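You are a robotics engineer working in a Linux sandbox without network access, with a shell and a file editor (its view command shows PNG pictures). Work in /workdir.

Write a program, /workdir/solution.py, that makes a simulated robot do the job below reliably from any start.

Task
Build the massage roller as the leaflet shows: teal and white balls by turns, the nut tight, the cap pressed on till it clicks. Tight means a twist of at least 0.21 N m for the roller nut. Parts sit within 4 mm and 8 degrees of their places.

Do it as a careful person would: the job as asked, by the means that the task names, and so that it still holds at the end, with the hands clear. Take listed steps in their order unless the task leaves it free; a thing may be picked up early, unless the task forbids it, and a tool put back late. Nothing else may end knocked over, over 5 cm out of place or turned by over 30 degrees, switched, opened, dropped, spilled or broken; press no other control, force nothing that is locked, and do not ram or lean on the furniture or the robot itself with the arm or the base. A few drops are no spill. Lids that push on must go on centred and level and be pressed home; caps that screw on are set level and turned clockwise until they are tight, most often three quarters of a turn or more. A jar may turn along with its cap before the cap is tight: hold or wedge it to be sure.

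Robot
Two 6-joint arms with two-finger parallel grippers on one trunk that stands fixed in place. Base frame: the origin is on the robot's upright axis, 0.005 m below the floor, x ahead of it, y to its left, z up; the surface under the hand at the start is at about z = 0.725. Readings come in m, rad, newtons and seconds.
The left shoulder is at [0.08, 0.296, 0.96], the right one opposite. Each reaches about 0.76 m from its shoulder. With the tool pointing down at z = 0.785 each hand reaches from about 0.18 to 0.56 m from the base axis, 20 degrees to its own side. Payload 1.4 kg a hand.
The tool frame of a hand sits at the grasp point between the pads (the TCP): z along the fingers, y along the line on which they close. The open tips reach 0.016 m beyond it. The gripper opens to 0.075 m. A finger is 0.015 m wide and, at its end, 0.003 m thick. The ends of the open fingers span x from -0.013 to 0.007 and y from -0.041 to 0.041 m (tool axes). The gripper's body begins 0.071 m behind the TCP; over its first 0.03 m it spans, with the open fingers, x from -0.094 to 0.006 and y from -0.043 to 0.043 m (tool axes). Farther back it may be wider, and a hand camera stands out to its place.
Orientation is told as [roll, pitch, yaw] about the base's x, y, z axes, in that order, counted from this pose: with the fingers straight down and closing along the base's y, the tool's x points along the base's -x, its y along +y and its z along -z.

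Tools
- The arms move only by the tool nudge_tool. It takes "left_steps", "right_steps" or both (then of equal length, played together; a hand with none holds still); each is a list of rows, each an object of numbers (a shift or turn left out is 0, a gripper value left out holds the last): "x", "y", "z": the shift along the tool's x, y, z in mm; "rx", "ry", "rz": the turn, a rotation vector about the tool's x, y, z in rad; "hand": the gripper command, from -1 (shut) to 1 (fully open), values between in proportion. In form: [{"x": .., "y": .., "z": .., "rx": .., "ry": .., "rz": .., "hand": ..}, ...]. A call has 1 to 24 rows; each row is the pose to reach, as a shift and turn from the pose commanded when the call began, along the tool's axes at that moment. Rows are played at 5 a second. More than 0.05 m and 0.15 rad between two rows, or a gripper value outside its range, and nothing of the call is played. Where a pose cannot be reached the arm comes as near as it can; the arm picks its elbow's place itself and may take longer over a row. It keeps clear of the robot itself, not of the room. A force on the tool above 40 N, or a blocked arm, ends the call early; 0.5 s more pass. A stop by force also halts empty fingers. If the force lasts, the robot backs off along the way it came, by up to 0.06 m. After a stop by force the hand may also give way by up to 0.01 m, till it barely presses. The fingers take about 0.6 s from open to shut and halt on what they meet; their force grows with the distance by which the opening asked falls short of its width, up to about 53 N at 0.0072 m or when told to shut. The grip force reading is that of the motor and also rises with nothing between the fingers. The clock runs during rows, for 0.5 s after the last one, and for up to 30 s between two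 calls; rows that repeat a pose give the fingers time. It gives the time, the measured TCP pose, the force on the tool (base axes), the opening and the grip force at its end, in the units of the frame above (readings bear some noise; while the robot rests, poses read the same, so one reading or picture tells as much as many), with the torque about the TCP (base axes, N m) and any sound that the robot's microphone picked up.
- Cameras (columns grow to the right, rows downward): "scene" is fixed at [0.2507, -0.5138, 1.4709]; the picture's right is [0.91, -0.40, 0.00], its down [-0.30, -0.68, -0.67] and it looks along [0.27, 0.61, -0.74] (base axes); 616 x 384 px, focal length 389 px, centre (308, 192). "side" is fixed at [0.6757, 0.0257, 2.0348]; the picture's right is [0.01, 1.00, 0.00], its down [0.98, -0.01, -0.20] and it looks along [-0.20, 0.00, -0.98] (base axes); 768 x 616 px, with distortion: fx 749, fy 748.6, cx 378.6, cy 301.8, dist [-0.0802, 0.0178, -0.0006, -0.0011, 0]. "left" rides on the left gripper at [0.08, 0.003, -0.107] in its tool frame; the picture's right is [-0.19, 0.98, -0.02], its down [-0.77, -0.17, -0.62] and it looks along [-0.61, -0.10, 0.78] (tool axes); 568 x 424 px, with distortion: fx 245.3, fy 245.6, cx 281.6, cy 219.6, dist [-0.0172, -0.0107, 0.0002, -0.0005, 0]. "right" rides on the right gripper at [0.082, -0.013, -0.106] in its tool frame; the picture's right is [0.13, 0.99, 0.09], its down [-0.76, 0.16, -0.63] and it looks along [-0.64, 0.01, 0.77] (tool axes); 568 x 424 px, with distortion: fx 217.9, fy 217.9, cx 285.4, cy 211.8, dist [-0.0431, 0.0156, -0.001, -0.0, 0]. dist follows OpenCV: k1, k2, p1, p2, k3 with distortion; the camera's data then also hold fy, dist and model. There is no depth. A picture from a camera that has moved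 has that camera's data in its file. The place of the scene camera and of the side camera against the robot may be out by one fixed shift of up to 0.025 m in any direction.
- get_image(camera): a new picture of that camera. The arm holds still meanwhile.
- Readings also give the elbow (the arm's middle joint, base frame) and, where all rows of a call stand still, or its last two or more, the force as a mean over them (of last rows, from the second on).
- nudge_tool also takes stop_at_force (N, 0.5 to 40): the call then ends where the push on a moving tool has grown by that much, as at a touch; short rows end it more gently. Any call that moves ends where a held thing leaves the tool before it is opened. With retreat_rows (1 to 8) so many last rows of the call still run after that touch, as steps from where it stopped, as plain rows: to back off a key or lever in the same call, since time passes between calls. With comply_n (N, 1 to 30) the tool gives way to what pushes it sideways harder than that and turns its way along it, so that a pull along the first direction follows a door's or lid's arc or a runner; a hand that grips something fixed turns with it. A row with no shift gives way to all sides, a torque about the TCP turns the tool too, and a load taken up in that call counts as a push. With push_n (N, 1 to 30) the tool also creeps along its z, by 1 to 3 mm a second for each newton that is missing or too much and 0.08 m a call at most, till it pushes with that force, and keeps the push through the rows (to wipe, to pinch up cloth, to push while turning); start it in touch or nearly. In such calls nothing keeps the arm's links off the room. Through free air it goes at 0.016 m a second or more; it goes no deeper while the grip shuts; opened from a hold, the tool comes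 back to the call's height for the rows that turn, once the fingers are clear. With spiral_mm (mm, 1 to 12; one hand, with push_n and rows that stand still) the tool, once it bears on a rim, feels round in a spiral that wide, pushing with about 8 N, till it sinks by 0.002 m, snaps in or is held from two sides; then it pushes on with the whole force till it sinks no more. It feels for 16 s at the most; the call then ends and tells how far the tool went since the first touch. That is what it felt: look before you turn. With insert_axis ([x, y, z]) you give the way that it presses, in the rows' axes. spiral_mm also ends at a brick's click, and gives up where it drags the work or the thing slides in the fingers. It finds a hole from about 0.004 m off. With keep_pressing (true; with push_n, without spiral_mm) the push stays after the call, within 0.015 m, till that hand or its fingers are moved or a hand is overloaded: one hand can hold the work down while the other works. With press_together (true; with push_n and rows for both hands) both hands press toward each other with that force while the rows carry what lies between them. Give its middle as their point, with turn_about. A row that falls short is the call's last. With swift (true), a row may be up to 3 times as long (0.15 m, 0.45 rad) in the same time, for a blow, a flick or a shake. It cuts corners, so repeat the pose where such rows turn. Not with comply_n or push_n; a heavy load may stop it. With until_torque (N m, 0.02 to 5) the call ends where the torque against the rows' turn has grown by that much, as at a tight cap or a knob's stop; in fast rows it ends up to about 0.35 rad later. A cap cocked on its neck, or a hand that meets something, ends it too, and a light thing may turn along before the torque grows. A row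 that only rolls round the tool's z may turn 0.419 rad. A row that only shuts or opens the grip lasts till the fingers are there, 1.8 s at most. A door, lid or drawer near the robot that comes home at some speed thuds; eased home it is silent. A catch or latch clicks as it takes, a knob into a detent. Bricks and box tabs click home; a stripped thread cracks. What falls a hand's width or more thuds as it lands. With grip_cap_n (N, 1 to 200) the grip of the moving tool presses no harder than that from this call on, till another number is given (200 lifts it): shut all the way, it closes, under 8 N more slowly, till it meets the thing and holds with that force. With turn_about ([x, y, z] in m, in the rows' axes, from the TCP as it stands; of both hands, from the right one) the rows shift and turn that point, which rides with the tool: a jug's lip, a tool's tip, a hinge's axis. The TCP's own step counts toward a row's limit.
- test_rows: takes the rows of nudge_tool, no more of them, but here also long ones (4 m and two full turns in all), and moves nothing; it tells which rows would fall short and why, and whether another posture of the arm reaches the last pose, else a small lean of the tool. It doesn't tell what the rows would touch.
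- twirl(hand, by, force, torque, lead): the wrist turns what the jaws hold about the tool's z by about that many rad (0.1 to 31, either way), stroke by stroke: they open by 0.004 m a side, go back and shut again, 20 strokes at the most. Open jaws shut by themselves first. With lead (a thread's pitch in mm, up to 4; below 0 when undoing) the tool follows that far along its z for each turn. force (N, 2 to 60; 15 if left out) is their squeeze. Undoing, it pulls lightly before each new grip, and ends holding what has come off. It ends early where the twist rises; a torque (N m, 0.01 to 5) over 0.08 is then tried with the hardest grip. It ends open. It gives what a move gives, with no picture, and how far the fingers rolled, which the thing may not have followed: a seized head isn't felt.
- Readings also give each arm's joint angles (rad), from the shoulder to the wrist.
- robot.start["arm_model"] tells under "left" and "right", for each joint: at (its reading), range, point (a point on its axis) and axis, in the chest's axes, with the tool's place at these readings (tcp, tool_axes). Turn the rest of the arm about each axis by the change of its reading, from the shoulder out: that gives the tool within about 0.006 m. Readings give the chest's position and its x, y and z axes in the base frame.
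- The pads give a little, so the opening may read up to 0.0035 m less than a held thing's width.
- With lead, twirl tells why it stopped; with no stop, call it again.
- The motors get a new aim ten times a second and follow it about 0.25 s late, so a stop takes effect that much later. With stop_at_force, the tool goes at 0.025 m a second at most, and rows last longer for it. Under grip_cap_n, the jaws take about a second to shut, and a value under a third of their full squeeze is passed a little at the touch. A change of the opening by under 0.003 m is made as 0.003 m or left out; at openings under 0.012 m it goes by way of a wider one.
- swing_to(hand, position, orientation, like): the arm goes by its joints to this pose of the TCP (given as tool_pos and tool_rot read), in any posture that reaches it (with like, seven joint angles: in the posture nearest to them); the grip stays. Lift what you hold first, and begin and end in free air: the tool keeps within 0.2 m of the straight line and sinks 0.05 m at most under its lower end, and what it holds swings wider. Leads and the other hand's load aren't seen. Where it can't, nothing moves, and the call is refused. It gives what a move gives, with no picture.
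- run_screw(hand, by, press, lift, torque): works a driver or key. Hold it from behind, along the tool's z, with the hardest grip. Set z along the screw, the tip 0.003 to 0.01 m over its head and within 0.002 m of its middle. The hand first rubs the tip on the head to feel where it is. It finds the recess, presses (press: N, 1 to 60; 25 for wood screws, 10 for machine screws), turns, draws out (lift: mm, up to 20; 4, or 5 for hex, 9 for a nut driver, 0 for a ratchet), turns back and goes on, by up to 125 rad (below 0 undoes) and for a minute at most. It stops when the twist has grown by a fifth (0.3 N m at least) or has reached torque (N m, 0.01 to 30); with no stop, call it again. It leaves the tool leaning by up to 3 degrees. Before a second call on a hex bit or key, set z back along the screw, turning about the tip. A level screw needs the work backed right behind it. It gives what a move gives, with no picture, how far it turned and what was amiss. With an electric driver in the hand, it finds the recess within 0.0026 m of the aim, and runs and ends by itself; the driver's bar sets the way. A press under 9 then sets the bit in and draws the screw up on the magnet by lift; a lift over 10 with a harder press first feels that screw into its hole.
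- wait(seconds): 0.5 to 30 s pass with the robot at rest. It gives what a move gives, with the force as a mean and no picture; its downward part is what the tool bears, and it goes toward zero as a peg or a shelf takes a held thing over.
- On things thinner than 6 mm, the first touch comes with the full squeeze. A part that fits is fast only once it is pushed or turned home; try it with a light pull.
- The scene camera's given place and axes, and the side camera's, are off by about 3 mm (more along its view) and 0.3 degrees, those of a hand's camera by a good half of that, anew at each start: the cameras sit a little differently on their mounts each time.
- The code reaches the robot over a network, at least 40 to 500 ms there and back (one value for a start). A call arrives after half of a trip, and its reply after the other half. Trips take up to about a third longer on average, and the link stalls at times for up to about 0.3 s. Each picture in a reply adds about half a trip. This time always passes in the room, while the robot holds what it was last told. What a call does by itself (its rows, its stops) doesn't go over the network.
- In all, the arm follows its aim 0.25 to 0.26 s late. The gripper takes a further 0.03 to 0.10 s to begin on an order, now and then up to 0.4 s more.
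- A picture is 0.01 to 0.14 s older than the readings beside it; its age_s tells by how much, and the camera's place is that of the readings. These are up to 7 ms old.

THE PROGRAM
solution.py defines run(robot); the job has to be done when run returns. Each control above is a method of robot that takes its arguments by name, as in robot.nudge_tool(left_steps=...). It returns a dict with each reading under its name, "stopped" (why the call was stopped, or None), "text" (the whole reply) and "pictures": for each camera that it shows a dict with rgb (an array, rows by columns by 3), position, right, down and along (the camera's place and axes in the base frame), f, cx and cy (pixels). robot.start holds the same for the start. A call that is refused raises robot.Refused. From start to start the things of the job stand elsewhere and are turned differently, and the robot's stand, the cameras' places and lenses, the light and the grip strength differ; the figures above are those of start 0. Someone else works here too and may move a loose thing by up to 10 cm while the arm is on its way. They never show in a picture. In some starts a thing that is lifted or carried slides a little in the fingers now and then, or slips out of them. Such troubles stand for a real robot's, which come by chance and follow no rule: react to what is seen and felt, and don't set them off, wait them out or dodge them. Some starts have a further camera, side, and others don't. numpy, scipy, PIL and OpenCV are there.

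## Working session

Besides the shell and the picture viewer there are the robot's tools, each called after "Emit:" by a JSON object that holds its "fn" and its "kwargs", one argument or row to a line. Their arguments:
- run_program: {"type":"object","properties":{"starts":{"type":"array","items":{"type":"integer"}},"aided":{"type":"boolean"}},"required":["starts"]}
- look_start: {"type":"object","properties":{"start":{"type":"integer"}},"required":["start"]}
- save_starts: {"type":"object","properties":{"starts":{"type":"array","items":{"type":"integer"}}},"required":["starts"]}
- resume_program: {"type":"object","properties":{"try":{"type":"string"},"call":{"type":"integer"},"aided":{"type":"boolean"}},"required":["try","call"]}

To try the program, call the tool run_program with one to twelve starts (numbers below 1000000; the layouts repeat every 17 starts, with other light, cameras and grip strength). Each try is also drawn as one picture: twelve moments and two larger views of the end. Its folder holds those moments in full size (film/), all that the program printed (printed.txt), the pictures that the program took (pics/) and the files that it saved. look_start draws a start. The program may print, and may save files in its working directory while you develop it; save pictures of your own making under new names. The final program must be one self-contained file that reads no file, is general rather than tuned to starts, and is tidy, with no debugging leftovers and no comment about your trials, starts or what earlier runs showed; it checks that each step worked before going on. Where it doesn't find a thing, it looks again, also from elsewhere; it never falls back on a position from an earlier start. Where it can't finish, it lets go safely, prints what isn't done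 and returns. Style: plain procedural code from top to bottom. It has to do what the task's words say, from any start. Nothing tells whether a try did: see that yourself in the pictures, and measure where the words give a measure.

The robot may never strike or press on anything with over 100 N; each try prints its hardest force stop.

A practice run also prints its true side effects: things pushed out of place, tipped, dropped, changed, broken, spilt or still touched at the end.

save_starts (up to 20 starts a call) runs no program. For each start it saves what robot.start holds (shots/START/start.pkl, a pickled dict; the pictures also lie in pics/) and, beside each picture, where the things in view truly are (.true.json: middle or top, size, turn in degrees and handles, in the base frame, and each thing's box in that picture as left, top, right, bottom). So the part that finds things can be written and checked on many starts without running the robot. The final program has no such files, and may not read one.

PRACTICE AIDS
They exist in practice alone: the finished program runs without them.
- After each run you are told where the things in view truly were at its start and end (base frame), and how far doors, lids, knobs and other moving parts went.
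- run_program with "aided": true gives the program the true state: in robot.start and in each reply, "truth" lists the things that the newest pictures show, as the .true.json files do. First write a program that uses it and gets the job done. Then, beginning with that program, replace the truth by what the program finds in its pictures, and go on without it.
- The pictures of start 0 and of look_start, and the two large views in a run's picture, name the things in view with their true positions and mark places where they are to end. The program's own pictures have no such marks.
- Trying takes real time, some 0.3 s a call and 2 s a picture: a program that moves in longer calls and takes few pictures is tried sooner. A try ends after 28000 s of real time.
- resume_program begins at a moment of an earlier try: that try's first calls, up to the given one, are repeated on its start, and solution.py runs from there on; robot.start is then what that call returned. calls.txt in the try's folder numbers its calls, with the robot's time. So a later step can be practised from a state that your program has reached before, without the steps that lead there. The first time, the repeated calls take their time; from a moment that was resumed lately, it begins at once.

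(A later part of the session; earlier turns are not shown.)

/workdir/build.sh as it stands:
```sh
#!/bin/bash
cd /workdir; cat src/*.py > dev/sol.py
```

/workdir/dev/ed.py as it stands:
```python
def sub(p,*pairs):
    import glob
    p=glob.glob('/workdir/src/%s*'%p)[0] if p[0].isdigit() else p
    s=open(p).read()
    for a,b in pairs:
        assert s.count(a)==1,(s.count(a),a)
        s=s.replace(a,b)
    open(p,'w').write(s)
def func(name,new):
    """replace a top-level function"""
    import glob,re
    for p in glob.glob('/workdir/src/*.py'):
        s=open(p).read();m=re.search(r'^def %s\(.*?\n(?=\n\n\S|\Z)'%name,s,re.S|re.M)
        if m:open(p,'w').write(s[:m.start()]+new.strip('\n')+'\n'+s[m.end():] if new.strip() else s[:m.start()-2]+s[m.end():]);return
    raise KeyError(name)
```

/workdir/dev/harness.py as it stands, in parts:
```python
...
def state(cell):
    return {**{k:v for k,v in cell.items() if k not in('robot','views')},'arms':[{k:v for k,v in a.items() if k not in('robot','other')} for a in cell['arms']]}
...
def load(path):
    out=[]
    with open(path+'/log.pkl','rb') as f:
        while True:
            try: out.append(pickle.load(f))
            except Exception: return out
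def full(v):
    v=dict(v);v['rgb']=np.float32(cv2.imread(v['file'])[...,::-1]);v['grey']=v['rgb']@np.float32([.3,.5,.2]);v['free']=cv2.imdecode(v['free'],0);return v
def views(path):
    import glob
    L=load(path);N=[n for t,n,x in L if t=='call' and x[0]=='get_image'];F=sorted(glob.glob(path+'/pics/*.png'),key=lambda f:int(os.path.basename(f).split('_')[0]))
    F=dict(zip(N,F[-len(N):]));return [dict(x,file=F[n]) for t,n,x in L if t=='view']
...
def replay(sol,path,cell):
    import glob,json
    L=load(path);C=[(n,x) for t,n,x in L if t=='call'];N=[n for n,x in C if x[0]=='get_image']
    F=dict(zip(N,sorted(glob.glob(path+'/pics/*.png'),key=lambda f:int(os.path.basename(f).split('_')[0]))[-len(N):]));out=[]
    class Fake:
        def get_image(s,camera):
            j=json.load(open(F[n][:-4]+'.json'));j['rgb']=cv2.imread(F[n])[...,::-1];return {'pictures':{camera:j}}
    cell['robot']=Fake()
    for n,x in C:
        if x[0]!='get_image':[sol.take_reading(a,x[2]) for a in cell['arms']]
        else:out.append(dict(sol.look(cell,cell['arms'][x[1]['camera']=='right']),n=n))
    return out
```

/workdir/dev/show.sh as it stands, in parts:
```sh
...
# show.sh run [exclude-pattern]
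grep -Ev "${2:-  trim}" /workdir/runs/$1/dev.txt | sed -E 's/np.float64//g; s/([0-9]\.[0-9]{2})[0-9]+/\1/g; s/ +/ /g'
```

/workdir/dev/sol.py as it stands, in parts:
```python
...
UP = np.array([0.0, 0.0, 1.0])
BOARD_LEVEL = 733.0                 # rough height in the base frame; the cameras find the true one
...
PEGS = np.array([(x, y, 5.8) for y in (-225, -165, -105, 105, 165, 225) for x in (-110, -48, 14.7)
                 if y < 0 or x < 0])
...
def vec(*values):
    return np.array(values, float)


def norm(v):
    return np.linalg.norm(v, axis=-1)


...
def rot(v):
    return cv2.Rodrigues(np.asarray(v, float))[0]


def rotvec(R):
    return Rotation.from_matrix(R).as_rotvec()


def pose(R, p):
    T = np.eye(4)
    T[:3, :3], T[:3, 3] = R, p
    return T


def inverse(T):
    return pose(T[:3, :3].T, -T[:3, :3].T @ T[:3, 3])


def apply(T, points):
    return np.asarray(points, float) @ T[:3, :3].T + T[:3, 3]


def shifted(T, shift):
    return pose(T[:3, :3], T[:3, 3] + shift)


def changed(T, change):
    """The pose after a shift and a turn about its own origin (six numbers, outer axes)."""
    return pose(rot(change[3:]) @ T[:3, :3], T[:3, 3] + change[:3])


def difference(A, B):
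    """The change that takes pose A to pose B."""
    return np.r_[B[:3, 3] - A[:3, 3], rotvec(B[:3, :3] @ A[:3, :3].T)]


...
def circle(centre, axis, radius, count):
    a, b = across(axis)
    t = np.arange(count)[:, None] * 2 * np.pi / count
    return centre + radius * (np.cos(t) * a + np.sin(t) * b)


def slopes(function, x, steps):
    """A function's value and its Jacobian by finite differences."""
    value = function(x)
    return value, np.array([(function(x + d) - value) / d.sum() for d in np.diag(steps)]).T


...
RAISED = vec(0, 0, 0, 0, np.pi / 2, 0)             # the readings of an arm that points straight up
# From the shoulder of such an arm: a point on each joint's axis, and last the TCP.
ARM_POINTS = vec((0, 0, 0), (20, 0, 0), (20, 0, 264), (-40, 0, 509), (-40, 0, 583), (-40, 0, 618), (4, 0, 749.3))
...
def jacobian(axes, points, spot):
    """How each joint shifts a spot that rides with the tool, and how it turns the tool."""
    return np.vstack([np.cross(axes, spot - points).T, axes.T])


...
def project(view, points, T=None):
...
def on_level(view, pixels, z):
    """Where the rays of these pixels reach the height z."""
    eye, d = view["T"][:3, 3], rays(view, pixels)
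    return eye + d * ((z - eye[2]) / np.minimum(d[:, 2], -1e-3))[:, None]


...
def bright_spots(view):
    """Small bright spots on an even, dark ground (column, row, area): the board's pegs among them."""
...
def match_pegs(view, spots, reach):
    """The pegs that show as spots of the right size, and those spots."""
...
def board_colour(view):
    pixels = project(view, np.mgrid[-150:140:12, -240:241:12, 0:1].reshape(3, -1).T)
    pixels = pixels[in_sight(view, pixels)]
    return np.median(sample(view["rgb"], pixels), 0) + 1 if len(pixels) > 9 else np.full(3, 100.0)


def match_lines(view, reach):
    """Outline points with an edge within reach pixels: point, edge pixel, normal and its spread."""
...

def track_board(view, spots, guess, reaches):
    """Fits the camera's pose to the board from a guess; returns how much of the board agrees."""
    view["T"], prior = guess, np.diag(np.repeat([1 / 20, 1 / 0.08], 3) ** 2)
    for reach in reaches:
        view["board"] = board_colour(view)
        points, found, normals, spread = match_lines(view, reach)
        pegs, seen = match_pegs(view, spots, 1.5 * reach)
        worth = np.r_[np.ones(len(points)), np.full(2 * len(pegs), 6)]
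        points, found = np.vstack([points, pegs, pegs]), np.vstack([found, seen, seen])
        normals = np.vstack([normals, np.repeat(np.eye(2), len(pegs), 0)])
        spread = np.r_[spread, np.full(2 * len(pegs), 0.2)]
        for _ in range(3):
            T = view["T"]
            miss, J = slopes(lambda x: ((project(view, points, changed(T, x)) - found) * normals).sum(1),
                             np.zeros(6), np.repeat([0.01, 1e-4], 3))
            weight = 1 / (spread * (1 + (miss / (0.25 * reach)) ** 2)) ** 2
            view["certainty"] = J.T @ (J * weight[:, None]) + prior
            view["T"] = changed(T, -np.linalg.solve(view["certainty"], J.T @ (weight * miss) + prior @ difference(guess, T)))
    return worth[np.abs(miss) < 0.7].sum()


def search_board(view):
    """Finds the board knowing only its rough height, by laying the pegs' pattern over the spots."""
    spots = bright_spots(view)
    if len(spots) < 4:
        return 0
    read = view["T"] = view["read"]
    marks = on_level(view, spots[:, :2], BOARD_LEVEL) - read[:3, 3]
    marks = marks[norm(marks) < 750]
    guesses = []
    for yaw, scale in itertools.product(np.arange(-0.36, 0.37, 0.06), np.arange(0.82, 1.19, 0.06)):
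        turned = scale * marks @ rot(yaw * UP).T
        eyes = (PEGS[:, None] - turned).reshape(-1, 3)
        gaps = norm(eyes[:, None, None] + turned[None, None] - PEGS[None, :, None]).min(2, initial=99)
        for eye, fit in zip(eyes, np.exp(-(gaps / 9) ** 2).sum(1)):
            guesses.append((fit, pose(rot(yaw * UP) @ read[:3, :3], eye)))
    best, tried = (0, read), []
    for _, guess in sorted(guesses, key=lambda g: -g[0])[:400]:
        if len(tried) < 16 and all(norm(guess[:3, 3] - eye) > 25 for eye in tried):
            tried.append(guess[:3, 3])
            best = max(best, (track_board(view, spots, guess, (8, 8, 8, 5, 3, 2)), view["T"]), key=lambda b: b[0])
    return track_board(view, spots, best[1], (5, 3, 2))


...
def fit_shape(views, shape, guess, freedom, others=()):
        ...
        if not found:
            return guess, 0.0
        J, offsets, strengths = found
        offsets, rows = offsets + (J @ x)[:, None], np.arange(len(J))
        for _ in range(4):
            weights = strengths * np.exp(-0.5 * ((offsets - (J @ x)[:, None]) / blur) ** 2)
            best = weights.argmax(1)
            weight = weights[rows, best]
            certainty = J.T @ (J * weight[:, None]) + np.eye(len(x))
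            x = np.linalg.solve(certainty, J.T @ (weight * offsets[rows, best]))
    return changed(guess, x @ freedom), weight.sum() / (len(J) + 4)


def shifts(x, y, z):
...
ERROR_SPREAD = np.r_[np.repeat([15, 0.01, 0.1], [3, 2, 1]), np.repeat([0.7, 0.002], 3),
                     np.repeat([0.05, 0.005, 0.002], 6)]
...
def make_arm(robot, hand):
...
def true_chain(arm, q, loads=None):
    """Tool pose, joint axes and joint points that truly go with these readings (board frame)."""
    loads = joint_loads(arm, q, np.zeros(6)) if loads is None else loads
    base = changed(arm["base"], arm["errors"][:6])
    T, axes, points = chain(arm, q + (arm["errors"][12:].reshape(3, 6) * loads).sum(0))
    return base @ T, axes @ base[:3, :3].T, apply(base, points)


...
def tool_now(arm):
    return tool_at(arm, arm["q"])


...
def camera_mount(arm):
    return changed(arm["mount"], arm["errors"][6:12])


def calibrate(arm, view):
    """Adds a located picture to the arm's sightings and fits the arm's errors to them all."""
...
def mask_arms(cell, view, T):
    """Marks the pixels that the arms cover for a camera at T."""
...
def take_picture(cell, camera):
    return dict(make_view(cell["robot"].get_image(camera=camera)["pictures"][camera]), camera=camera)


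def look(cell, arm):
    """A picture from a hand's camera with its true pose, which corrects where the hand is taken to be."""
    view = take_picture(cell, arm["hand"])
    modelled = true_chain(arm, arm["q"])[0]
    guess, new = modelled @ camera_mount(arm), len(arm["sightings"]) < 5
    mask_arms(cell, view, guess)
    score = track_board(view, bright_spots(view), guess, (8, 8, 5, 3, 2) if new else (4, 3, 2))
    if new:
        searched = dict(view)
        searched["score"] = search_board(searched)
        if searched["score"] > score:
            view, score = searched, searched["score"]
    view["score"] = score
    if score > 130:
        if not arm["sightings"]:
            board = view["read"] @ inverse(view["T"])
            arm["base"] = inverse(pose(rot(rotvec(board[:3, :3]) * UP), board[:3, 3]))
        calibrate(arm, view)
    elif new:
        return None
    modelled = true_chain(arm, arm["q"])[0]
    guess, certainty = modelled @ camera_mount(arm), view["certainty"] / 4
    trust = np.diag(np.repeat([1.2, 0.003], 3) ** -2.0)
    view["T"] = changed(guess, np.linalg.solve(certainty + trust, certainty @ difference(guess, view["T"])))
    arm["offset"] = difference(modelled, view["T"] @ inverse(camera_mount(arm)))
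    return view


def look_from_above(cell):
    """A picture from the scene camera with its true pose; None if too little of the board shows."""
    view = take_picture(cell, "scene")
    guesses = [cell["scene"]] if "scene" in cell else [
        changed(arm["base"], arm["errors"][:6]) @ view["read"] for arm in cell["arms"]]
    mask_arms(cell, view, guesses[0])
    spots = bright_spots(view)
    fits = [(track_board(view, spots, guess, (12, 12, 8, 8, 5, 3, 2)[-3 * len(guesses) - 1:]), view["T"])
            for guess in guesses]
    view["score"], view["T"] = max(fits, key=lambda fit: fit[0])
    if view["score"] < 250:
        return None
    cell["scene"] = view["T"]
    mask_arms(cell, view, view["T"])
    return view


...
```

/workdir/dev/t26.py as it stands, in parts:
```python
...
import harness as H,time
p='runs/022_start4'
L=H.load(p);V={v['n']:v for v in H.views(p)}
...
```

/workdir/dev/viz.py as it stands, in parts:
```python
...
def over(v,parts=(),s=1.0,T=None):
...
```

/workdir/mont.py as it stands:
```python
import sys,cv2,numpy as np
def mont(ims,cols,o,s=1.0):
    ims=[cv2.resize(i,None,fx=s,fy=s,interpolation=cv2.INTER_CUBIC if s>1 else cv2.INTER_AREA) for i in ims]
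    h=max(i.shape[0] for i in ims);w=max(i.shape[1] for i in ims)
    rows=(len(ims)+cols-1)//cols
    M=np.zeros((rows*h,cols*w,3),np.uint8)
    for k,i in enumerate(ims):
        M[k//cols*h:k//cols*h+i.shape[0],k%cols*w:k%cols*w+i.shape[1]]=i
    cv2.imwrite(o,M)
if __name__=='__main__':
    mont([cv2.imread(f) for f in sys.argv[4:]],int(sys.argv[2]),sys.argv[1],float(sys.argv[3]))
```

View /workdir/v/a.png

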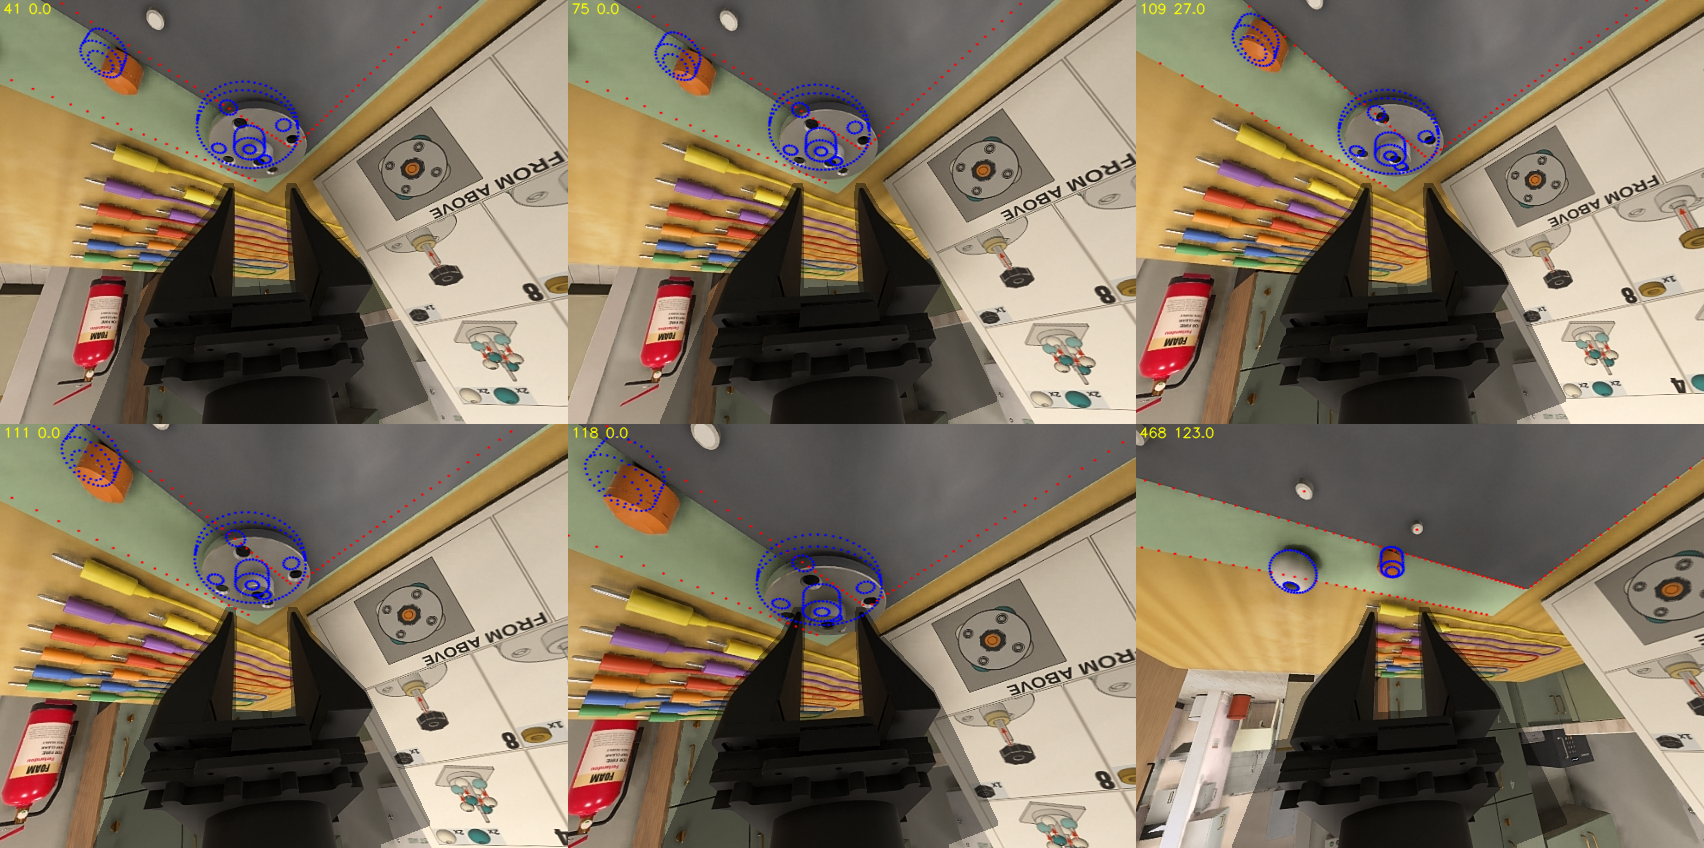

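```bash
cd /workdir && cp -r src old/src_022 && python3 - <<'E'
import sys;sys.path.insert(0,'dev')
from ed import *
func('look','''
def look(cell, arm):
    """A picture from a hand's camera with its true pose, which corrects where the hand is taken to be."""
    view = take_picture(cell, arm["hand"])
    guess, new = true_chain(arm, arm["q"])[0] @ camera_mount(arm), len(arm["sightings"]) < 5
    mask_arms(cell, view, guess)
    spots, wide, searched = bright_spots(view), dict(view), dict(view)
    view["score"] = track_board(view, spots, guess, (5, 3, 2))
    if new or view["score"] < 200:
        wide["score"] = track_board(wide, spots, guess, (16, 16, 8, 8, 5, 3, 2)) - 10
        searched["score"] = search_board(searched, spots) if new else 0
        view = max(view, wide, searched, key=lambda option: option["score"])
    if view["score"] > (130 if new else 50):
        if not arm["sightings"]:
            board = view["read"] @ inverse(view["T"])
            arm["base"] = inverse(pose(rot(rotvec(board[:3, :3]) * UP), board[:3, 3]))
        calibrate(arm, view)
    elif new:
        return None
    modelled = true_chain(arm, arm["q"])[0]
    guess, certainty = modelled @ camera_mount(arm), view["certainty"] / 4 * (view["score"] > 25)
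    trust = np.diag(np.repeat([1.2, 0.003], 3) ** -2.0)
    view["T"] = changed(guess, np.linalg.solve(certainty + trust, certainty @ difference(guess, view["T"])))
    arm["offset"] = difference(modelled, view["T"] @ inverse(camera_mount(arm)))
    return view
''')
sub('30',('def search_board(view):','def search_board(view, spots):'),('''    spots = bright_spots(view)
    if len(spots) < 4''','''    if len(spots) < 4'''))
E
./build.sh; cat dev/t20.py | head -20; cat > dev/t28.py <<'E'
from viz import *
import harness as H,sol,time
p='runs/'+sys.argv[1];s=int(p.split('start')[1])
class R:start=pickle.load(open('shots/%d/start.pkl'%s,'rb'))
a,b=make_arm(R,'left'),make_arm(R,'right');a['other']=b;b['other']=a
cell={'arms':[a,b]}
O={v['n']:v for v in H.views(p)}
f=sol.look;out=[]
def g(cell,arm):
    pre=true_chain(arm,arm['q'])[0];v=f(cell,arm);out.append((arm['hand'][0],v['score'],tool_now(arm)[:3,3],difference(pre,tool_now(arm))[:3],arm['offset'][:3].copy(),(v['T']@inverse(camera_mount(arm)))[:3,3],inverse(camera_mount(arm))));return {}
sol.look=g
t=time.time();V=H.replay(sol,p,cell);print(time.time()-t,len(V))
for v,o in zip(V,out):
    d=o[5]-(O[v['n']]['T']@o[6])[:3,3]
    if o[1]<130 or norm(d)>1 :print(v['n'],o[0],O[v['n']]['score'],o[1],o[2].round(),'pred',o[3].round(1),'off',o[4].round(1),'vs old',d.round(1))
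E
python3 dev/t28.py 022_start4 & python3 dev/t28.py 022_start1 > /tmp/o1; wait; cat /tmp/o1
```

```text
from viz import *
import harness as H
def hb(a,q):
    T=true_chain(a,q)[0];return np.vstack([link_beads(a,q),np.c_[apply(T,HAND_BEADS[:,:3]),HAND_BEADS[:,3]]])
for run in('012_start8','012_start6'):
    L=H.load('runs/'+run);cell=[x for t,n,x in L if t=='state'][0];out=[]
    for t,n,x in L:
        if t=='call' and x[0]=='nudge_tool':
            A=cell['arms']
            for a in A:take_reading(a,x[2])
            B=[dict(a,errors=np.zeros(30),base=np.eye(4)) for a in A]
            r=[]
            for X in(A,B):
                u,v=hb(X[0],X[0]['q']),hb(X[1],X[1]['q']);D=cdist(u[:,:3],v[:,:3])-u[:,3:]-v[:,3];r+=[round(D.min()),tuple(map(int,np.unravel_index(D.argmin(),D.shape)))]
            out.append((n,*r,'meet' in x[2]['text']))
    print([o for o in out if o[-1]][:5]);print(sorted([o for o in out if not o[-1]],key=lambda o:o[3])[:40:5])
20.722217321395874 186
39 l 374.0 1.0 [-338.  478.  199.] pred [0. 0. 0.] off [0. 0. 0.] vs old [-134.6 1077.3 -293. ]
41 r 0.0 19.0 [ 103. -257.   79.] pred [ 0.  0. -0.] off [ 0.  0. -0.] vs old [ 1.8 -0.1  3.5]
46 l 332.0 331.0 [-203.  397.  194.] pred [ 0.2  0.6 -0.4] off [-0.1  0.6 -0.6] vs old [-0.4  0.2  0.9]
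73 l 387.0 1.0 [-336.  478.  200.] pred [0. 0. 0.] off [0. 0. 0.] vs old [-133.  1076.6 -291.7]
75 r 0.0 63.0 [  92. -255.   67.] pred [-8.5  2.4 -8.3] off [-2.7  1.5  1.3] vs old [-8.6  1.3 -6. ]
107 l 384.0 1.0 [-336.  478.  199.] pred [0. 0. 0.] off [0. 0. 0.] vs old [-132.7 1077.2 -292.1]
109 r 27.0 57.0 [  94. -258.   68.] pred [1.3 0.5 0.9] off [1.1 0.5 0.6] vs old [-2.8 -1.4 -2.6]
111 r 0.0 49.0 [ 101. -259.   50.] pred [-0.   1.5 -0.9] off [-0.   1.5 -0.9] vs old [-4.   0.8 -6.3]
118 r 0.0 41.0 [ 106. -262.   21.] pred [ 0.7 -0.1 -2.5] off [ 0.7 -0.1 -2.5] vs old [-3.6 -0.8 -8.2]
157 r 132.0 95.0 [-91.  10.  15.] pred [-0.2  1.6 -0.5] off [0.1 1.3 0.7] vs old [-1.3  3.5 -2.7]
468 r 123.0 113.0 [  12. -257.   61.] pred [ 3.6 -0.2  3.1] off [2.8 0.3 2.5] vs old [0.  0.1 0.1]
470 r 111.0 100.0 [   9. -257.   37.] pred [3.4 2.  2.6] off [3.1 1.6 2.8] vs old [-0.   0.1  0.1]
472 r 107.0 106.0 [   8. -259.    9.] pred [3.  1.8 2.6] off [2.9 1.7 2.6] vs old [-0.  0.  0.]
612 l 404.0 2.0 [-335.  476.  199.] pred [0. 0. 0.] off [0. 0. 0.] vs old [-133.8 1074.8 -293.2]
618 r 112.0 109.0 [-148.   61.   16.] pred [-0.2 -0.6  0.6] off [-0.1 -0.5  0.6] vs old [-0.1  0.2 -0.1]
18.45800805091858 122
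39 l 514.0 1.0 [-287.  441.  200.] pred [-0.  0. -0.] off [-0.  0. -0.] vs old [ -83.7 -114.1 -591.9]
41 r 95.0 95.0 [  90. -229.   76.] pred [-1.5 -0.5 -1.5] off [-0.3 -0.3  0.1] vs old [ 0.1 -0.1 -0. ]
43 r 95.0 95.0 [  92. -229.   54.] pred [ 0.3  0.2 -0.1] off [-0.3 -0.2 -0. ] vs old [ 0.  -0.1  0. ]
45 r 85.0 85.0 [  92. -229.   27.] pred [-0.  -0.1  0.2] off [-0.3 -0.2 -0.1] vs old [-0.  -0.1 -0. ]
129 r 197.0 192.0 [  13. -156.   68.] pred [-0.5 -1.7 -0.9] off [-0.7 -1.1 -0.7] vs old [-0.3 -1.1  0. ]
134 r 127.0 129.0 [  13. -154.   19.] pred [-0.8  0.2 -0.6] off [-0.5  0.  -0.7] vs old [-0.  0. -0.]
457 r 95.0 96.0 [ -29. -285.   38.] pred [0.5 1.2 0.3] off [-0.1  1.3  0.3] vs old [0. 0. 0.]
460 r 65.0 63.0 [ -30. -284.   12.] pred [1.2 0.3 1. ] off [1.7 0.8 1.3] vs old [-0.1 -0.1  0.3]
```

```bash
cd /workdir && cat > dev/t29.py <<'E'
from viz import *
import harness as H,time
p='runs/022_start4'
V={v['n']:v for v in H.views(p)}
ims=[];rng=np.random.default_rng(0)
for n in (41,111,157):
    v=H.full(V[n]);g=v['T'];sp=bright_spots(v)
    res=[]
    for k in range(24):
        w=dict(v);d=np.r_[rng.normal(size=3)*6,0,0,0]*(k>0)
        w['score']=track_board(w,sp,changed(g,d),(8,8,5,3,2));res.append(w)
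    res.sort(key=lambda w:-w['score'])
    print(n,[(w['score'],*difference(g,w['T'])[:3].round().astype(int).tolist()) for w in res[:14]])
    for w in (res[0],res[6]):
        im=over(w);P,F,N,S=match_lines(w,3)
        for x,y in F:cv2.circle(im,(int(x),int(y)),1,(0,255,0),-1)
        ims.append(im)
mont(ims[::2]+ims[1::2],3,'v/a.png')
E
python3 dev/t29.py | sed 's/np.float64//g'
```

```text
41 [((72.0), -9, 1, -4), ((72.0), -9, 1, -4), ((72.0), -9, 1, -4), ((72.0), -9, 1, -4), ((72.0), -9, 1, -4), ((72.0), -9, 1, -4), ((72.0), -9, 1, -4), ((33.0), -2, -1, 0), ((32.0), 3, 0, -3), ((32.0), 8, 0, -4), ((32.0), 10, 0, -3), ((31.0), 5, 1, -6), ((30.0), 2, 2, -5), ((29.0), 2, 2, -7)]
111 [((55.0), -10, -1, -2), ((54.0), -8, 0, -3), ((54.0), -7, 0, -3), ((54.0), -9, -1, -3), ((54.0), -10, -1, -2), ((52.0), -5, 0, -4), ((52.0), -7, 0, -3), ((52.0), -7, 0, -3), ((52.0), -5, 0, -4), ((52.0), -3, 1, -4), ((52.0), -7, 0, -3), ((51.0), -3, 1, -5), ((49.0), -6, 0, -4), ((32.0), -10, -7, -2)]
157 [((132.0), 0, -1, 0), ((132.0), 0, -1, 0), ((132.0), 0, -1, 0), ((132.0), 0, -1, 0), ((132.0), 0, -1, 0), ((132.0), 0, -1, 0), ((132.0), 0, -1, 0), ((132.0), 0, -1, 0), ((132.0), 0, -1, 0), ((132.0), 0, -1, 0), ((132.0), 0, -1, 0), ((132.0), 0, -1, 0), ((132.0), 0, -1, 0), ((132.0), 0, -1, 0)]
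```

View /workdir/v/a.png

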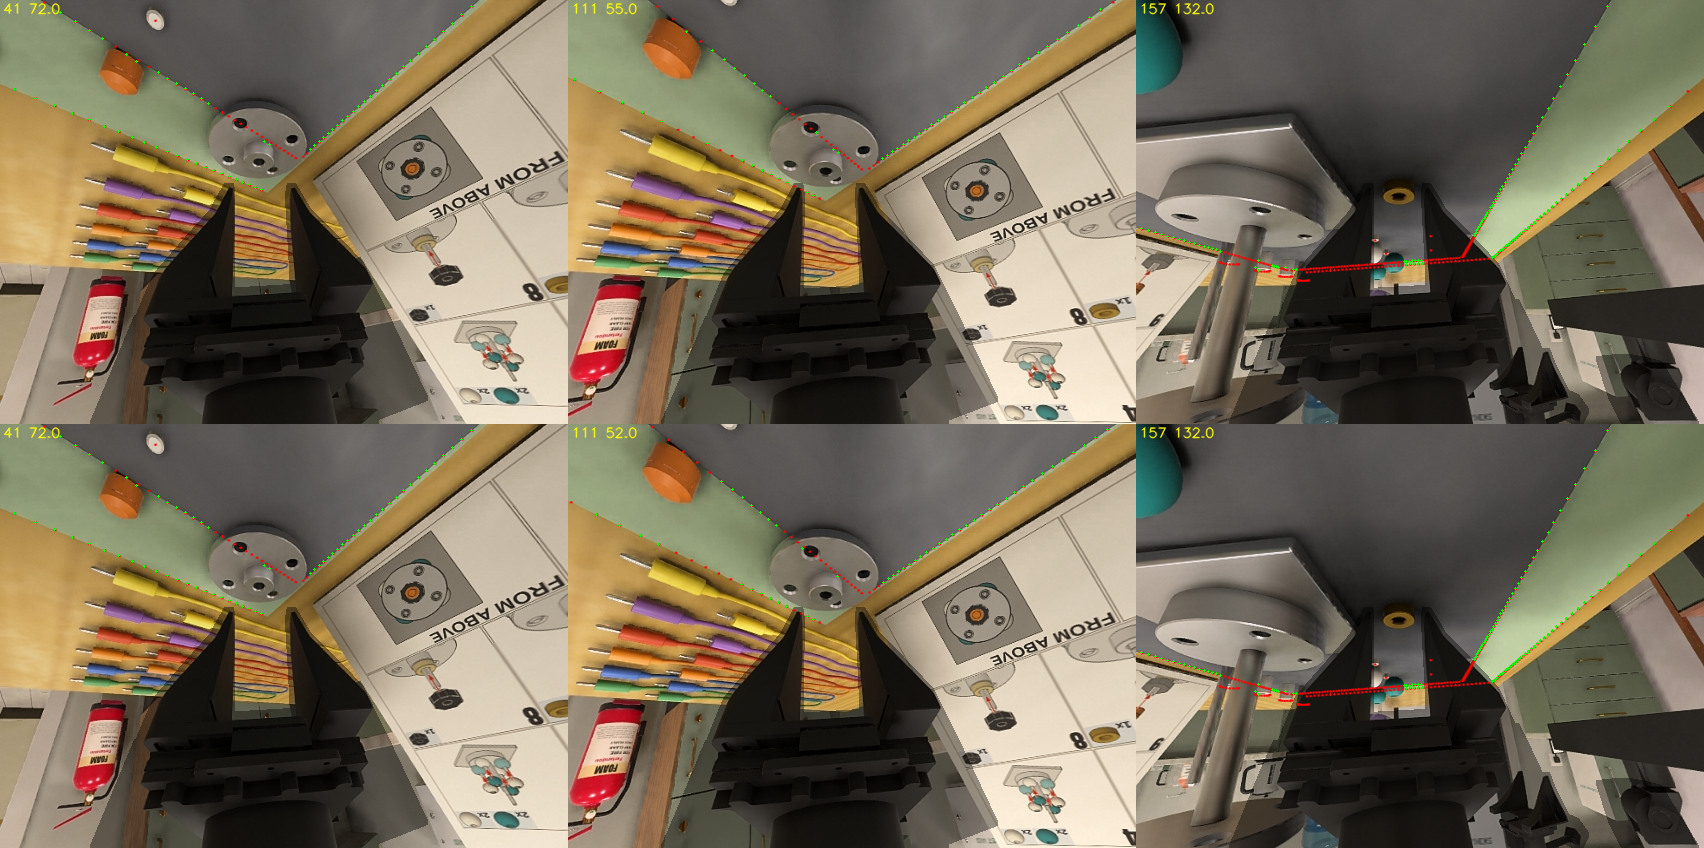

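```bash
cd /workdir && python3 - <<'E'
import sys;sys.path.insert(0,'dev')
from ed import *
sub('45',('''    spots, wide, searched = bright_spots(view), dict(view), dict(view)
    view["score"] = track_board(view, spots, guess, (5, 3, 2))
    if new or view["score"] < 200:
        wide["score"] = track_board(wide, spots, guess, (16, 16, 8, 8, 5, 3, 2)) - 10
        searched["score"] = search_board(searched, spots) if new else 0
        view = max(view, wide, searched, key=lambda option: option["score"])
''','''    spots = bright_spots(view)
    fits = [track_board(view, spots, guess, (4, 3, 2))] + (search_board(view, spots) if new else [])
    if fits[0]["score"] < 200:
        fits += [track_board(view, spots, guess @ pose(np.eye(3), shift), (8, 8, 5, 3, 2))
                 for shift in [0 * UP, *circle(0, UP, 7, 6)]]
    view = best_of(fits)
'''),('''    fits = [(track_board(view, spots, guess, (12, 12, 8, 8, 5, 3, 2)[-3 * len(guesses) - 1:]), view["T"])
            for guess in guesses]
    view["score"], view["T"] = max(fits, key=lambda fit: fit[0])
''','''    view = best_of([track_board(view, spots, guess, (12, 12, 8, 8, 5, 3, 2)[-3 * len(guesses) - 1:]) for guess in guesses])
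'''))
func('track_board','''
def track_board(view, spots, guess, reaches):
    """The view with its pose fitted to the board from a guess, and a score for how much of the board agrees."""
    view, prior = dict(view, T=guess), np.diag(np.repeat([1 / 20, 1 / 0.08], 3) ** 2)
    for reach in reaches:
        view["board"] = board_colour(view)
        points, found, normals, spread = match_lines(view, reach)
        pegs, seen = match_pegs(view, spots, 1.5 * reach)
        worth = np.r_[np.ones(len(points)), np.full(2 * len(pegs), 6)]
        points, found = np.vstack([points, pegs, pegs]), np.vstack([found, seen, seen])
        normals = np.vstack([normals, np.repeat(np.eye(2), len(pegs), 0)])
        spread = np.r_[spread, np.full(2 * len(pegs), 0.2)]
        for _ in range(3):
            T = view["T"]
            miss, J = slopes(lambda x: ((project(view, points, changed(T, x)) - found) * normals).sum(1),
                             np.zeros(6), np.repeat([0.01, 1e-4], 3))
            weight = 1 / (spread * (1 + (miss / (0.25 * reach)) ** 2)) ** 2
            view["certainty"] = J.T @ (J * weight[:, None]) + prior
            view["T"] = changed(T, -np.linalg.solve(view["certainty"], J.T @ (weight * miss) + prior @ difference(guess, T)))
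    return dict(view, score=worth[np.abs(miss) < 0.7].sum())


def best_of(views):
    return max(views, key=lambda view: view["score"])
''')
func('search_board','''
def search_board(view, spots):
    """Fits of the board, knowing only its rough height, from laying the pegs' pattern over the spots."""
    if len(spots) < 4:
        return []
    read = view["read"]
    marks = on_level(dict(view, T=read), spots[:, :2], BOARD_LEVEL) - read[:3, 3]
    marks = marks[norm(marks) < 750]
    guesses, distinct = [], []
    for yaw, scale in itertools.product(np.arange(-0.36, 0.37, 0.06), np.arange(0.82, 1.19, 0.06)):
        turned = scale * marks @ rot(yaw * UP).T
        eyes = (PEGS[:, None] - turned).reshape(-1, 3)
        gaps = norm(eyes[:, None, None] + turned[None, None] - PEGS[None, :, None]).min(2, initial=99)
        for eye, fit in zip(eyes, np.exp(-(gaps / 9) ** 2).sum(1)):
            guesses.append((fit, pose(rot(yaw * UP) @ read[:3, :3], eye)))
    for _, guess in sorted(guesses, key=lambda g: -g[0])[:400]:
        if len(distinct) < 16 and all(norm(guess[:3, 3] - other[:3, 3]) > 25 for other in distinct):
            distinct.append(guess)
    return [track_board(view, spots, guess, (8, 8, 8, 5, 5, 3, 3, 2)) for guess in distinct]
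''')
sub('dev/harness.py',("        else:out.append(","        elif x[1]['camera']!='scene':out.append("))
E
./build.sh; cat > dev/t30.py <<'E'
from viz import *
import harness as H,sol,time
for r in sys.argv[1:]:
    p='runs/'+r;s=int(p.split('start')[1])
    class R:start=pickle.load(open('shots/%d/start.pkl'%s,'rb'))
    a,b=make_arm(R,'left'),make_arm(R,'right');a['other']=b;b['other']=a
    cell={'arms':[a,b]}
    out=[]
    def g(cell,arm):
        pre=true_chain(arm,arm['q'])[0];v=look(cell,arm);out.append(dict(hand=arm['hand'],score=v['score'],s=arm['sightings'][-1],gap=arm['gap'],pred=difference(pre,tool_now(arm))[:3],off=arm['offset'][:3]));return {}
    sol.look=g
    V=H.replay(sol,p,cell)
    for v,o in zip(V,out):o['n']=v['n']
    pickle.dump((H.state(cell)['arms'],out),open('dev/S_%s.pkl'%r,'wb'))
    print(r,[(o['n'],int(o['score']),round(norm(o['pred'])),round(norm(o['off']))) for o in out[14:] if norm(o['pred'])>3.5])
E
python3 dev/t30.py 022_start4 022_start1 022_start2 & python3 dev/t30.py 012_start6 012_start8 > /tmp/o1; wait; cat /tmp/o1
```

```text
022_start4 [(41, 72, 14, 3), (109, 58, 8, 7), (146, 213, 4, 4), (152, 143, 4, 3), (191, 255, 4, 4), (193, 238, 4, 4), (195, 207, 4, 4), (468, 123, 5, 4), (470, 110, 5, 5), (472, 107, 4, 4)]
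022_start1 [(45, 98, 8, 7)]
022_start2 [(115, 178, 4, 0), (119, 87, 7, 3)]
012_start6 [(130, 98, 5, 5)]
012_start8 [(38, 63, 6, 4), (40, 67, 6, 6), (43, 71, 7, 6)]
```

```bash
cd /workdir && cat > dev/t31.py <<'E'
from viz import *
import harness as H,time
ims=[]
for r,n in (('022_start4',109),('022_start1',45),('022_start2',119),('012_start6',130),('012_start8',40),('022_start4',193)):
    V={v['n']:v for v in H.views('runs/'+r)};o=[o for o in pickle.load(open('dev/S_%s.pkl'%r,'rb'))[1] if o['n']==n][0]
    w=H.full(V[n]);print(r,n,w['score'],o['score'],o['pred'],o['off'],difference(w['T'],o['s'][2])*(1,1,1,1e3,1e3,1e3),np.sqrt(np.diag(np.linalg.inv(o['s'][3])))*(1,1,1,1e3,1e3,1e3));w['T']=o['s'][2];w['score']=o['score']
    im=over(w);P,F,N,S=match_lines(w,2)
    for x,y in F:cv2.circle(im,(int(x),int(y)),1,(0,255,0),-1)
    ims.append(im)
mont(ims,3,'v/a.png')
E
python3 dev/t31.py | sed 's/np.float64//g'
```

```text
022_start4 109 27.0 58.0 [-2.18  6.06  4.22] [-2.69  5.25  4.14] [ -1.57  36.91  19.98 -67.82  79.93 -65.86] [23.75  2.64 13.8  45.21 43.18 38.18]
022_start1 45 85.0 98.0 [-7.26  2.19  3.08] [-6.95  1.01 -0.62] [-32.86  -3.5   -1.73  18.1  -59.79  44.74] [2.25 0.68 0.92 1.95 6.02 4.38]
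022_start2 119 70.0 87.0 [-4.51  4.35  2.68] [-1.54  0.83  2.59] [  15.47   26.95    8.06  -12.38   53.53 -135.61] [0.9  1.11 0.68 2.56 2.1  5.48]
012_start6 130 107.0 98.0 [ 1.3   4.99 -1.88] [ 1.62  4.6  -1.98] [   2.1    37.92  -25.91  -41.22 -110.45 -133.33] [ 5.6   5.64  3.97  6.76 22.45 27.7 ]
012_start8 40 57.0 67.0 [-3.68  3.71  3.77] [-4.06  3.31  2.28] [-20.36   6.62  14.47   8.93  -5.86  11.36] [16.56  6.93  6.42 26.33 67.43 33.84]
022_start4 193 248.0 238.0 [ 2.03 -1.88  3.34] [ 1.84 -1.88  3.27] [-0.12 -0.1  -0.03 -0.11 -0.48  0.18] [0.47 0.44 0.46 1.47 1.54 1.43]
```

View /workdir/v/a.png

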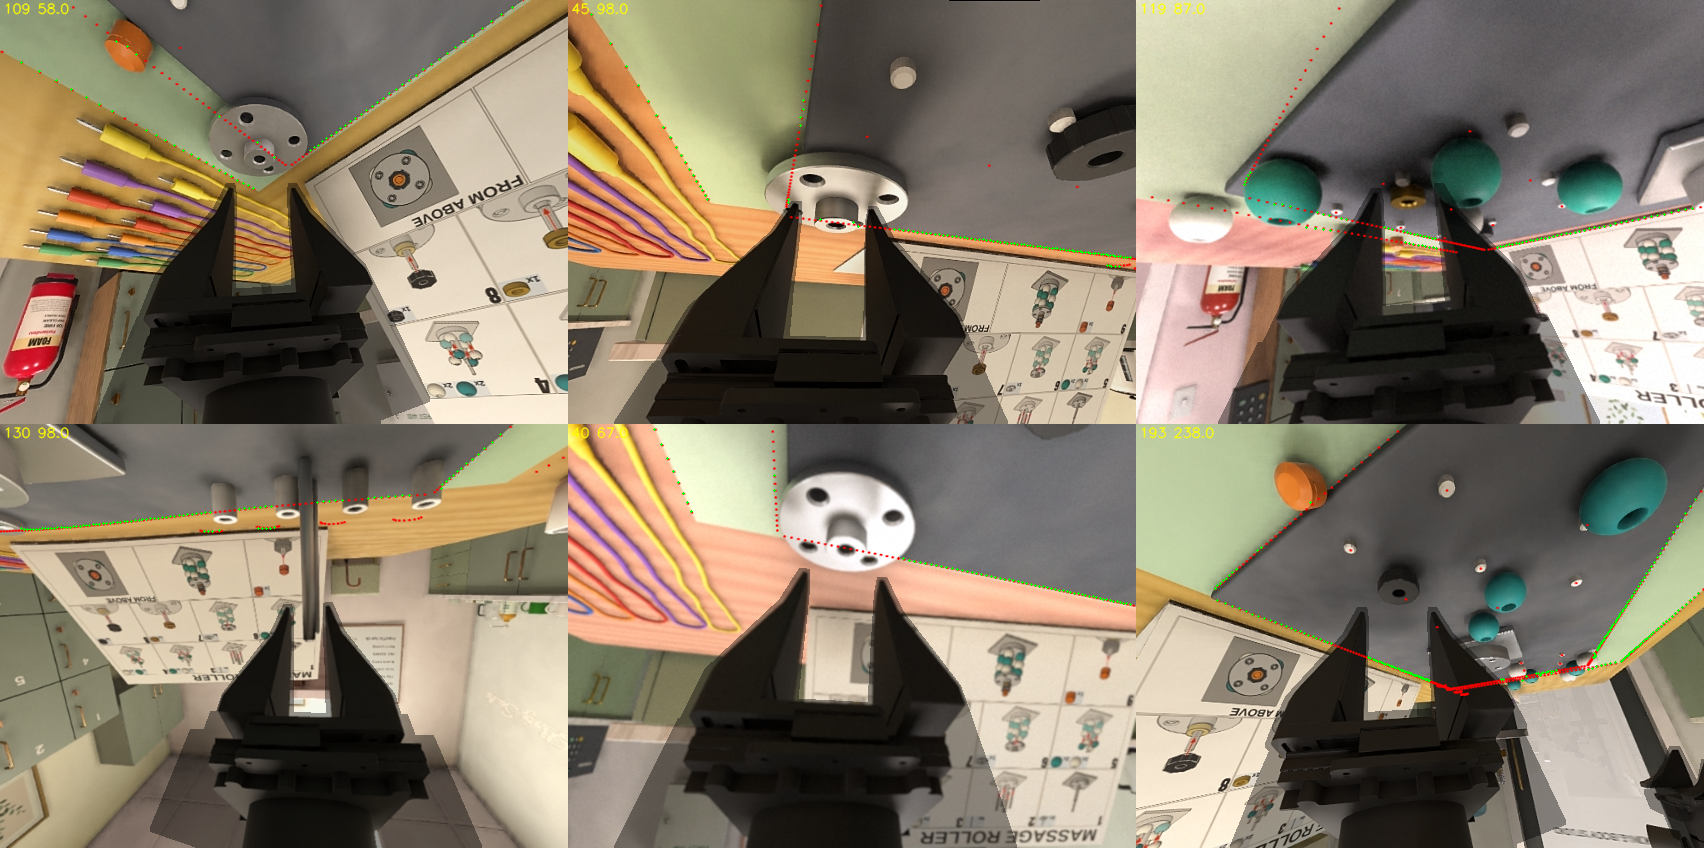

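```bash
cd /workdir && python3 - <<'E'
import sys;sys.path.insert(0,'dev')
from ed import *
sub('45',('''    fits = [track_board(view, spots, guess, (4, 3, 2))] + (search_board(view, spots) if new else [])
    if fits[0]["score"] < 200:
        fits += [track_board(view, spots, guess @ pose(np.eye(3), shift), (8, 8, 5, 3, 2))
                 for shift in [0 * UP, *circle(0, UP, 7, 6)]]
    view = best_of(fits)
''','''    if new:
        view = best_of([track_board(view, spots, guess, (8, 8, 5, 3, 2))] + search_board(view, spots))
    else:
        view = track_board(view, spots, guess, (4, 3, 2), 0.2)
        starts = [0 * UP, *circle(0, guess[:3, 2], 7, 6)] if view["score"] < 150 else []
        view = best_of([view] + [track_board(view, spots, guess, (8, 8, 5, 3, 2), 0.2, start) for start in starts])
'''))
sub('30',('''def track_board(view, spots, guess, reaches):
    """The view with its pose fitted to the board from a guess, and a score for how much of the board agrees."""
    view, prior = dict(view, T=guess), np.diag(np.repeat([1 / 20, 1 / 0.08], 3) ** 2)
''','''def track_board(view, spots, guess, reaches, doubt=1.0, start=0.0):
    """The view with its pose fitted to the board, and a score for how much of the board agrees.

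    The fit begins at the guess shifted by start; doubt scales how far it may end from the guess.
    """
    view, vague = dict(view, T=shifted(guess, start)), np.diag(np.repeat([20, 0.08], 3) ** -2.0)
    prior = vague / doubt ** 2
'''),('''            view["certainty"] = J.T @ (J * weight[:, None]) + prior
            view["T"] = changed(T, -np.linalg.solve(view["certainty"], J.T @ (weight * miss) + prior @ difference(guess, T)))
    return dict(view, score=worth[np.abs(miss) < 0.7].sum())
''','''            certainty = J.T @ (J * weight[:, None])
            view["T"] = changed(T, -np.linalg.solve(certainty + prior, J.T @ (weight * miss) + prior @ difference(guess, T)))
    away = difference(guess, view["T"])
    return dict(view, certainty=certainty + vague, score=round(worth[np.abs(miss) < 0.7].sum() - away @ prior @ away))
'''))
E
./build.sh; python3 dev/t30.py 022_start4 022_start1 022_start2 & python3 dev/t30.py 012_start6 012_start8 > /tmp/o1; wait; cat /tmp/o1
cat > dev/t32.py <<'E'
from viz import *
import glob
def feats(name,arm,s):
    q,l=s[0],s[1];F=[(l[0],.05),(l[1],.005),(l[2],.002)]
    if 'b' in name:F.append((np.tanh(l[1]/np.array([.3,.3,.3,.05,.03,.02])),.006))
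    if 's' in name:F+=[(np.sin(q),.015),(np.cos(q),.015)]
    if 'l' in name:F+=[(q-RAISED-vec(0,.5,1.5,1.2,0,0),.015)]
    if '2' in name:F+=[(np.sin(2*q),.006),(np.cos(2*q),.006)]
    if 'g' in name:F[1]=(l[1],.02)
    return np.array([f for f,_ in F]),np.repeat([s for _,s in F],6)
def cam(arm,name,x,s,jac=True):
    F,sp=feats(name,arm,s);k=12+len(sp)
    base=changed(arm['base'],x[:6]);q=s[0]+(x[12:k].reshape(-1,6)*F).sum(0)
    R,axes,points=np.eye(3),[],[arm['shoulder']];Rs=[];g=x[k:].reshape(6,6)
    for i,(axis,link,angle) in enumerate(zip(arm['axes'],np.diff(ARM_POINTS,axis=0),q-RAISED)):
        axes.append(R@axis);R=R@rot(axis*angle);Rs.append(base[:3,:3]@R);points.append(points[-1]+R@(link+g[i,:3]));R=R@rot(g[i,3:])
    tool=base@pose(R,points[-1]);axes=np.array(axes)@base[:3,:3].T;points=apply(base,points)
    c=tool@changed(arm['mount'],x[6:12]);bb=np.eye(6);bb[:3,3:]=np.cross(np.eye(3),c[:3,3]-arm['base'][:3,3]).T
    bj=jacobian(axes,points[:-1],c[:3,3])
    G=[np.hstack([np.vstack([Rs[i],np.zeros((3,3))]),jacobian(Rs[i].T,points[i+1][None],c[:3,3])]) for i in range(6)]
    return c,np.hstack([bb,np.kron(np.eye(2),tool[:3,:3])]+[bj*f for f in F]+G)
def spread(name,arm,s):
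    return np.r_[ERROR_SPREAD[:12]*(3 if 'm' in name else 1),feats(name,arm,s)[1],np.tile(np.repeat([1.5 if 'L' in name else 1e-3,.005 if 'A' in name else 1e-6],3),6)]
data=[]
for f in sorted(glob.glob('dev/S_*.pkl')):
    arms,out=pickle.load(open(f,'rb'))
    for a in arms:
        S=[]
        for o in out:
            if o['hand']==a['hand'] and o['score']>50 and all(norm(o['s'][0]-s[0])>.15 for s in S):S.append(o['s'])
        data.append((f[6:-4]+a['hand'][0],a,S))
print([(d[0],len(d[2])) for d in data])
for name in sys.argv[1:]:
    row=[];al=[]
    for nm,a,S in data:
        sp=spread(name,a,S[0]);x=np.zeros(len(sp));x[:30]=a['errors']
        for it in range(3):
            Js=[cam(a,name,x,s) for s in S];H=np.diag(sp**-2.);g=-x/sp**2;e=[]
            for i,((c,J),s) in enumerate(zip(Js,S)):
                d=difference(c,s[2])
                if it==2 and i>=7:
                    r=d-J@np.linalg.solve(H,g);e.append(np.sqrt(r@s[3]@r/6))
                H=H+J.T@s[3]@J;g=g+J.T@s[3]@d
            x=x+np.linalg.solve(H,g)
        ins=[np.sqrt(difference(c,s[2])@s[3]@difference(c,s[2])/6) for (c,J),s in zip(Js,S)]
        row.append('%.1f/%.1f/%.1f'%(np.sqrt(np.mean(np.square(ins))),np.mean(e),max(e)));al+=e
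    print('%-6s'%name,' '.join(row),'%.2f'%np.mean(al))
E
python3 dev/t32.py - b s l 2 g m L A bs bsLA bsLAgm2
```

```text
022_start4 [(41, 29, 7, 7), (75, 64, 12, 3), (146, 213, 4, 4), (191, 258, 4, 4), (193, 237, 4, 4), (195, 206, 4, 4), (468, 121, 5, 4), (470, 110, 5, 4), (472, 106, 4, 4)]
022_start1 []
022_start2 [(115, 177, 4, 0), (124, 180, 4, 3)]
012_start6 [(175, 55, 4, 1)]
012_start8 []
[('012_start6l', 43), ('012_start6r', 48), ('012_start8l', 9), ('012_start8r', 11), ('022_start1l', 11), ('022_start1r', 24), ('022_start2l', 18), ('022_start2r', 27), ('022_start4l', 21), ('022_start4r', 42)]
-      1.1/1.2/2.2 1.0/1.1/3.4 0.9/2.0/2.2 1.1/1.6/2.2 0.8/1.1/1.4 1.5/1.6/5.3 1.2/1.8/4.0 1.1/1.4/2.8 1.0/1.2/2.3 1.6/2.0/11.9 1.46
b      1.1/1.3/2.3 1.0/1.2/4.4 0.8/1.5/2.1 1.0/1.4/2.0 0.8/1.1/1.4 1.5/1.7/5.4 1.2/1.8/3.9 1.0/1.4/2.5 1.0/1.3/2.4 1.6/2.0/12.1 1.49
s      1.0/1.3/2.8 1.0/1.2/3.4 0.7/1.4/1.4 0.9/1.2/1.7 0.6/1.0/1.4 1.4/1.7/5.1 1.0/1.8/4.0 1.0/1.5/3.0 0.8/1.1/2.2 1.3/1.8/10.0 1.43
l      1.0/1.2/2.7 1.0/1.2/3.4 0.7/1.4/1.5 0.9/1.3/2.1 0.6/0.8/1.0 1.4/1.6/5.3 1.0/1.6/3.6 1.0/1.4/3.0 0.9/1.2/2.1 1.4/1.8/10.3 1.41
2      1.0/1.3/2.3 1.0/1.2/4.1 0.7/1.4/1.4 0.9/1.3/1.6 0.6/1.0/1.2 1.4/1.7/5.2 1.0/1.9/4.5 1.0/1.5/3.0 0.8/1.3/2.5 1.3/1.8/10.0 1.45
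g      1.1/1.2/2.8 1.0/1.2/4.6 0.8/1.6/1.7 1.0/1.2/1.8 0.8/0.9/1.1 1.5/1.6/5.4 1.2/1.8/4.1 1.1/1.4/2.8 1.0/1.2/2.2 1.6/2.0/11.6 1.44
m      1.1/1.3/2.3 1.0/1.1/3.3 0.8/1.9/2.2 1.1/1.5/2.0 0.8/1.1/1.4 1.5/1.6/5.4 1.2/1.8/3.9 1.1/1.3/2.8 1.0/1.2/2.2 1.6/2.0/11.9 1.45
L      1.1/1.3/2.4 1.0/1.2/3.8 0.7/1.6/1.6 1.1/1.5/2.2 0.7/1.2/1.5 1.4/1.6/5.2 1.2/1.8/4.4 1.0/1.3/2.9 0.9/1.1/2.0 1.6/2.1/11.8 1.46
A      1.1/1.3/2.8 1.0/1.2/4.0 0.7/1.9/2.0 1.0/1.8/2.3 0.6/0.9/1.1 1.4/1.8/5.3 1.2/1.8/4.8 1.0/1.6/4.3 0.9/1.1/2.0 1.6/2.0/12.0 1.53
bs     1.0/1.3/2.3 1.0/1.3/4.6 0.6/1.4/2.0 0.8/1.3/2.3 0.5/1.0/1.4 1.4/1.7/5.1 1.0/1.9/4.3 1.0/1.5/2.8 0.8/1.2/2.3 1.3/1.8/10.3 1.46
bsLA   1.0/1.3/2.6 0.9/1.3/3.7 0.5/1.4/1.9 0.7/1.5/2.4 0.4/0.9/1.3 1.2/1.7/5.0 0.8/2.0/5.4 0.9/1.6/4.7 0.7/1.1/1.8 1.1/1.8/10.7 1.48
bsLAgm2 0.9/1.3/2.8 0.9/1.4/3.7 0.4/1.2/1.6 0.7/1.5/2.1 0.4/0.9/1.3 1.2/1.7/4.8 0.8/2.2/5.7 0.9/1.7/6.1 0.7/1.1/1.9 1.0/1.6/9.9 1.49
```

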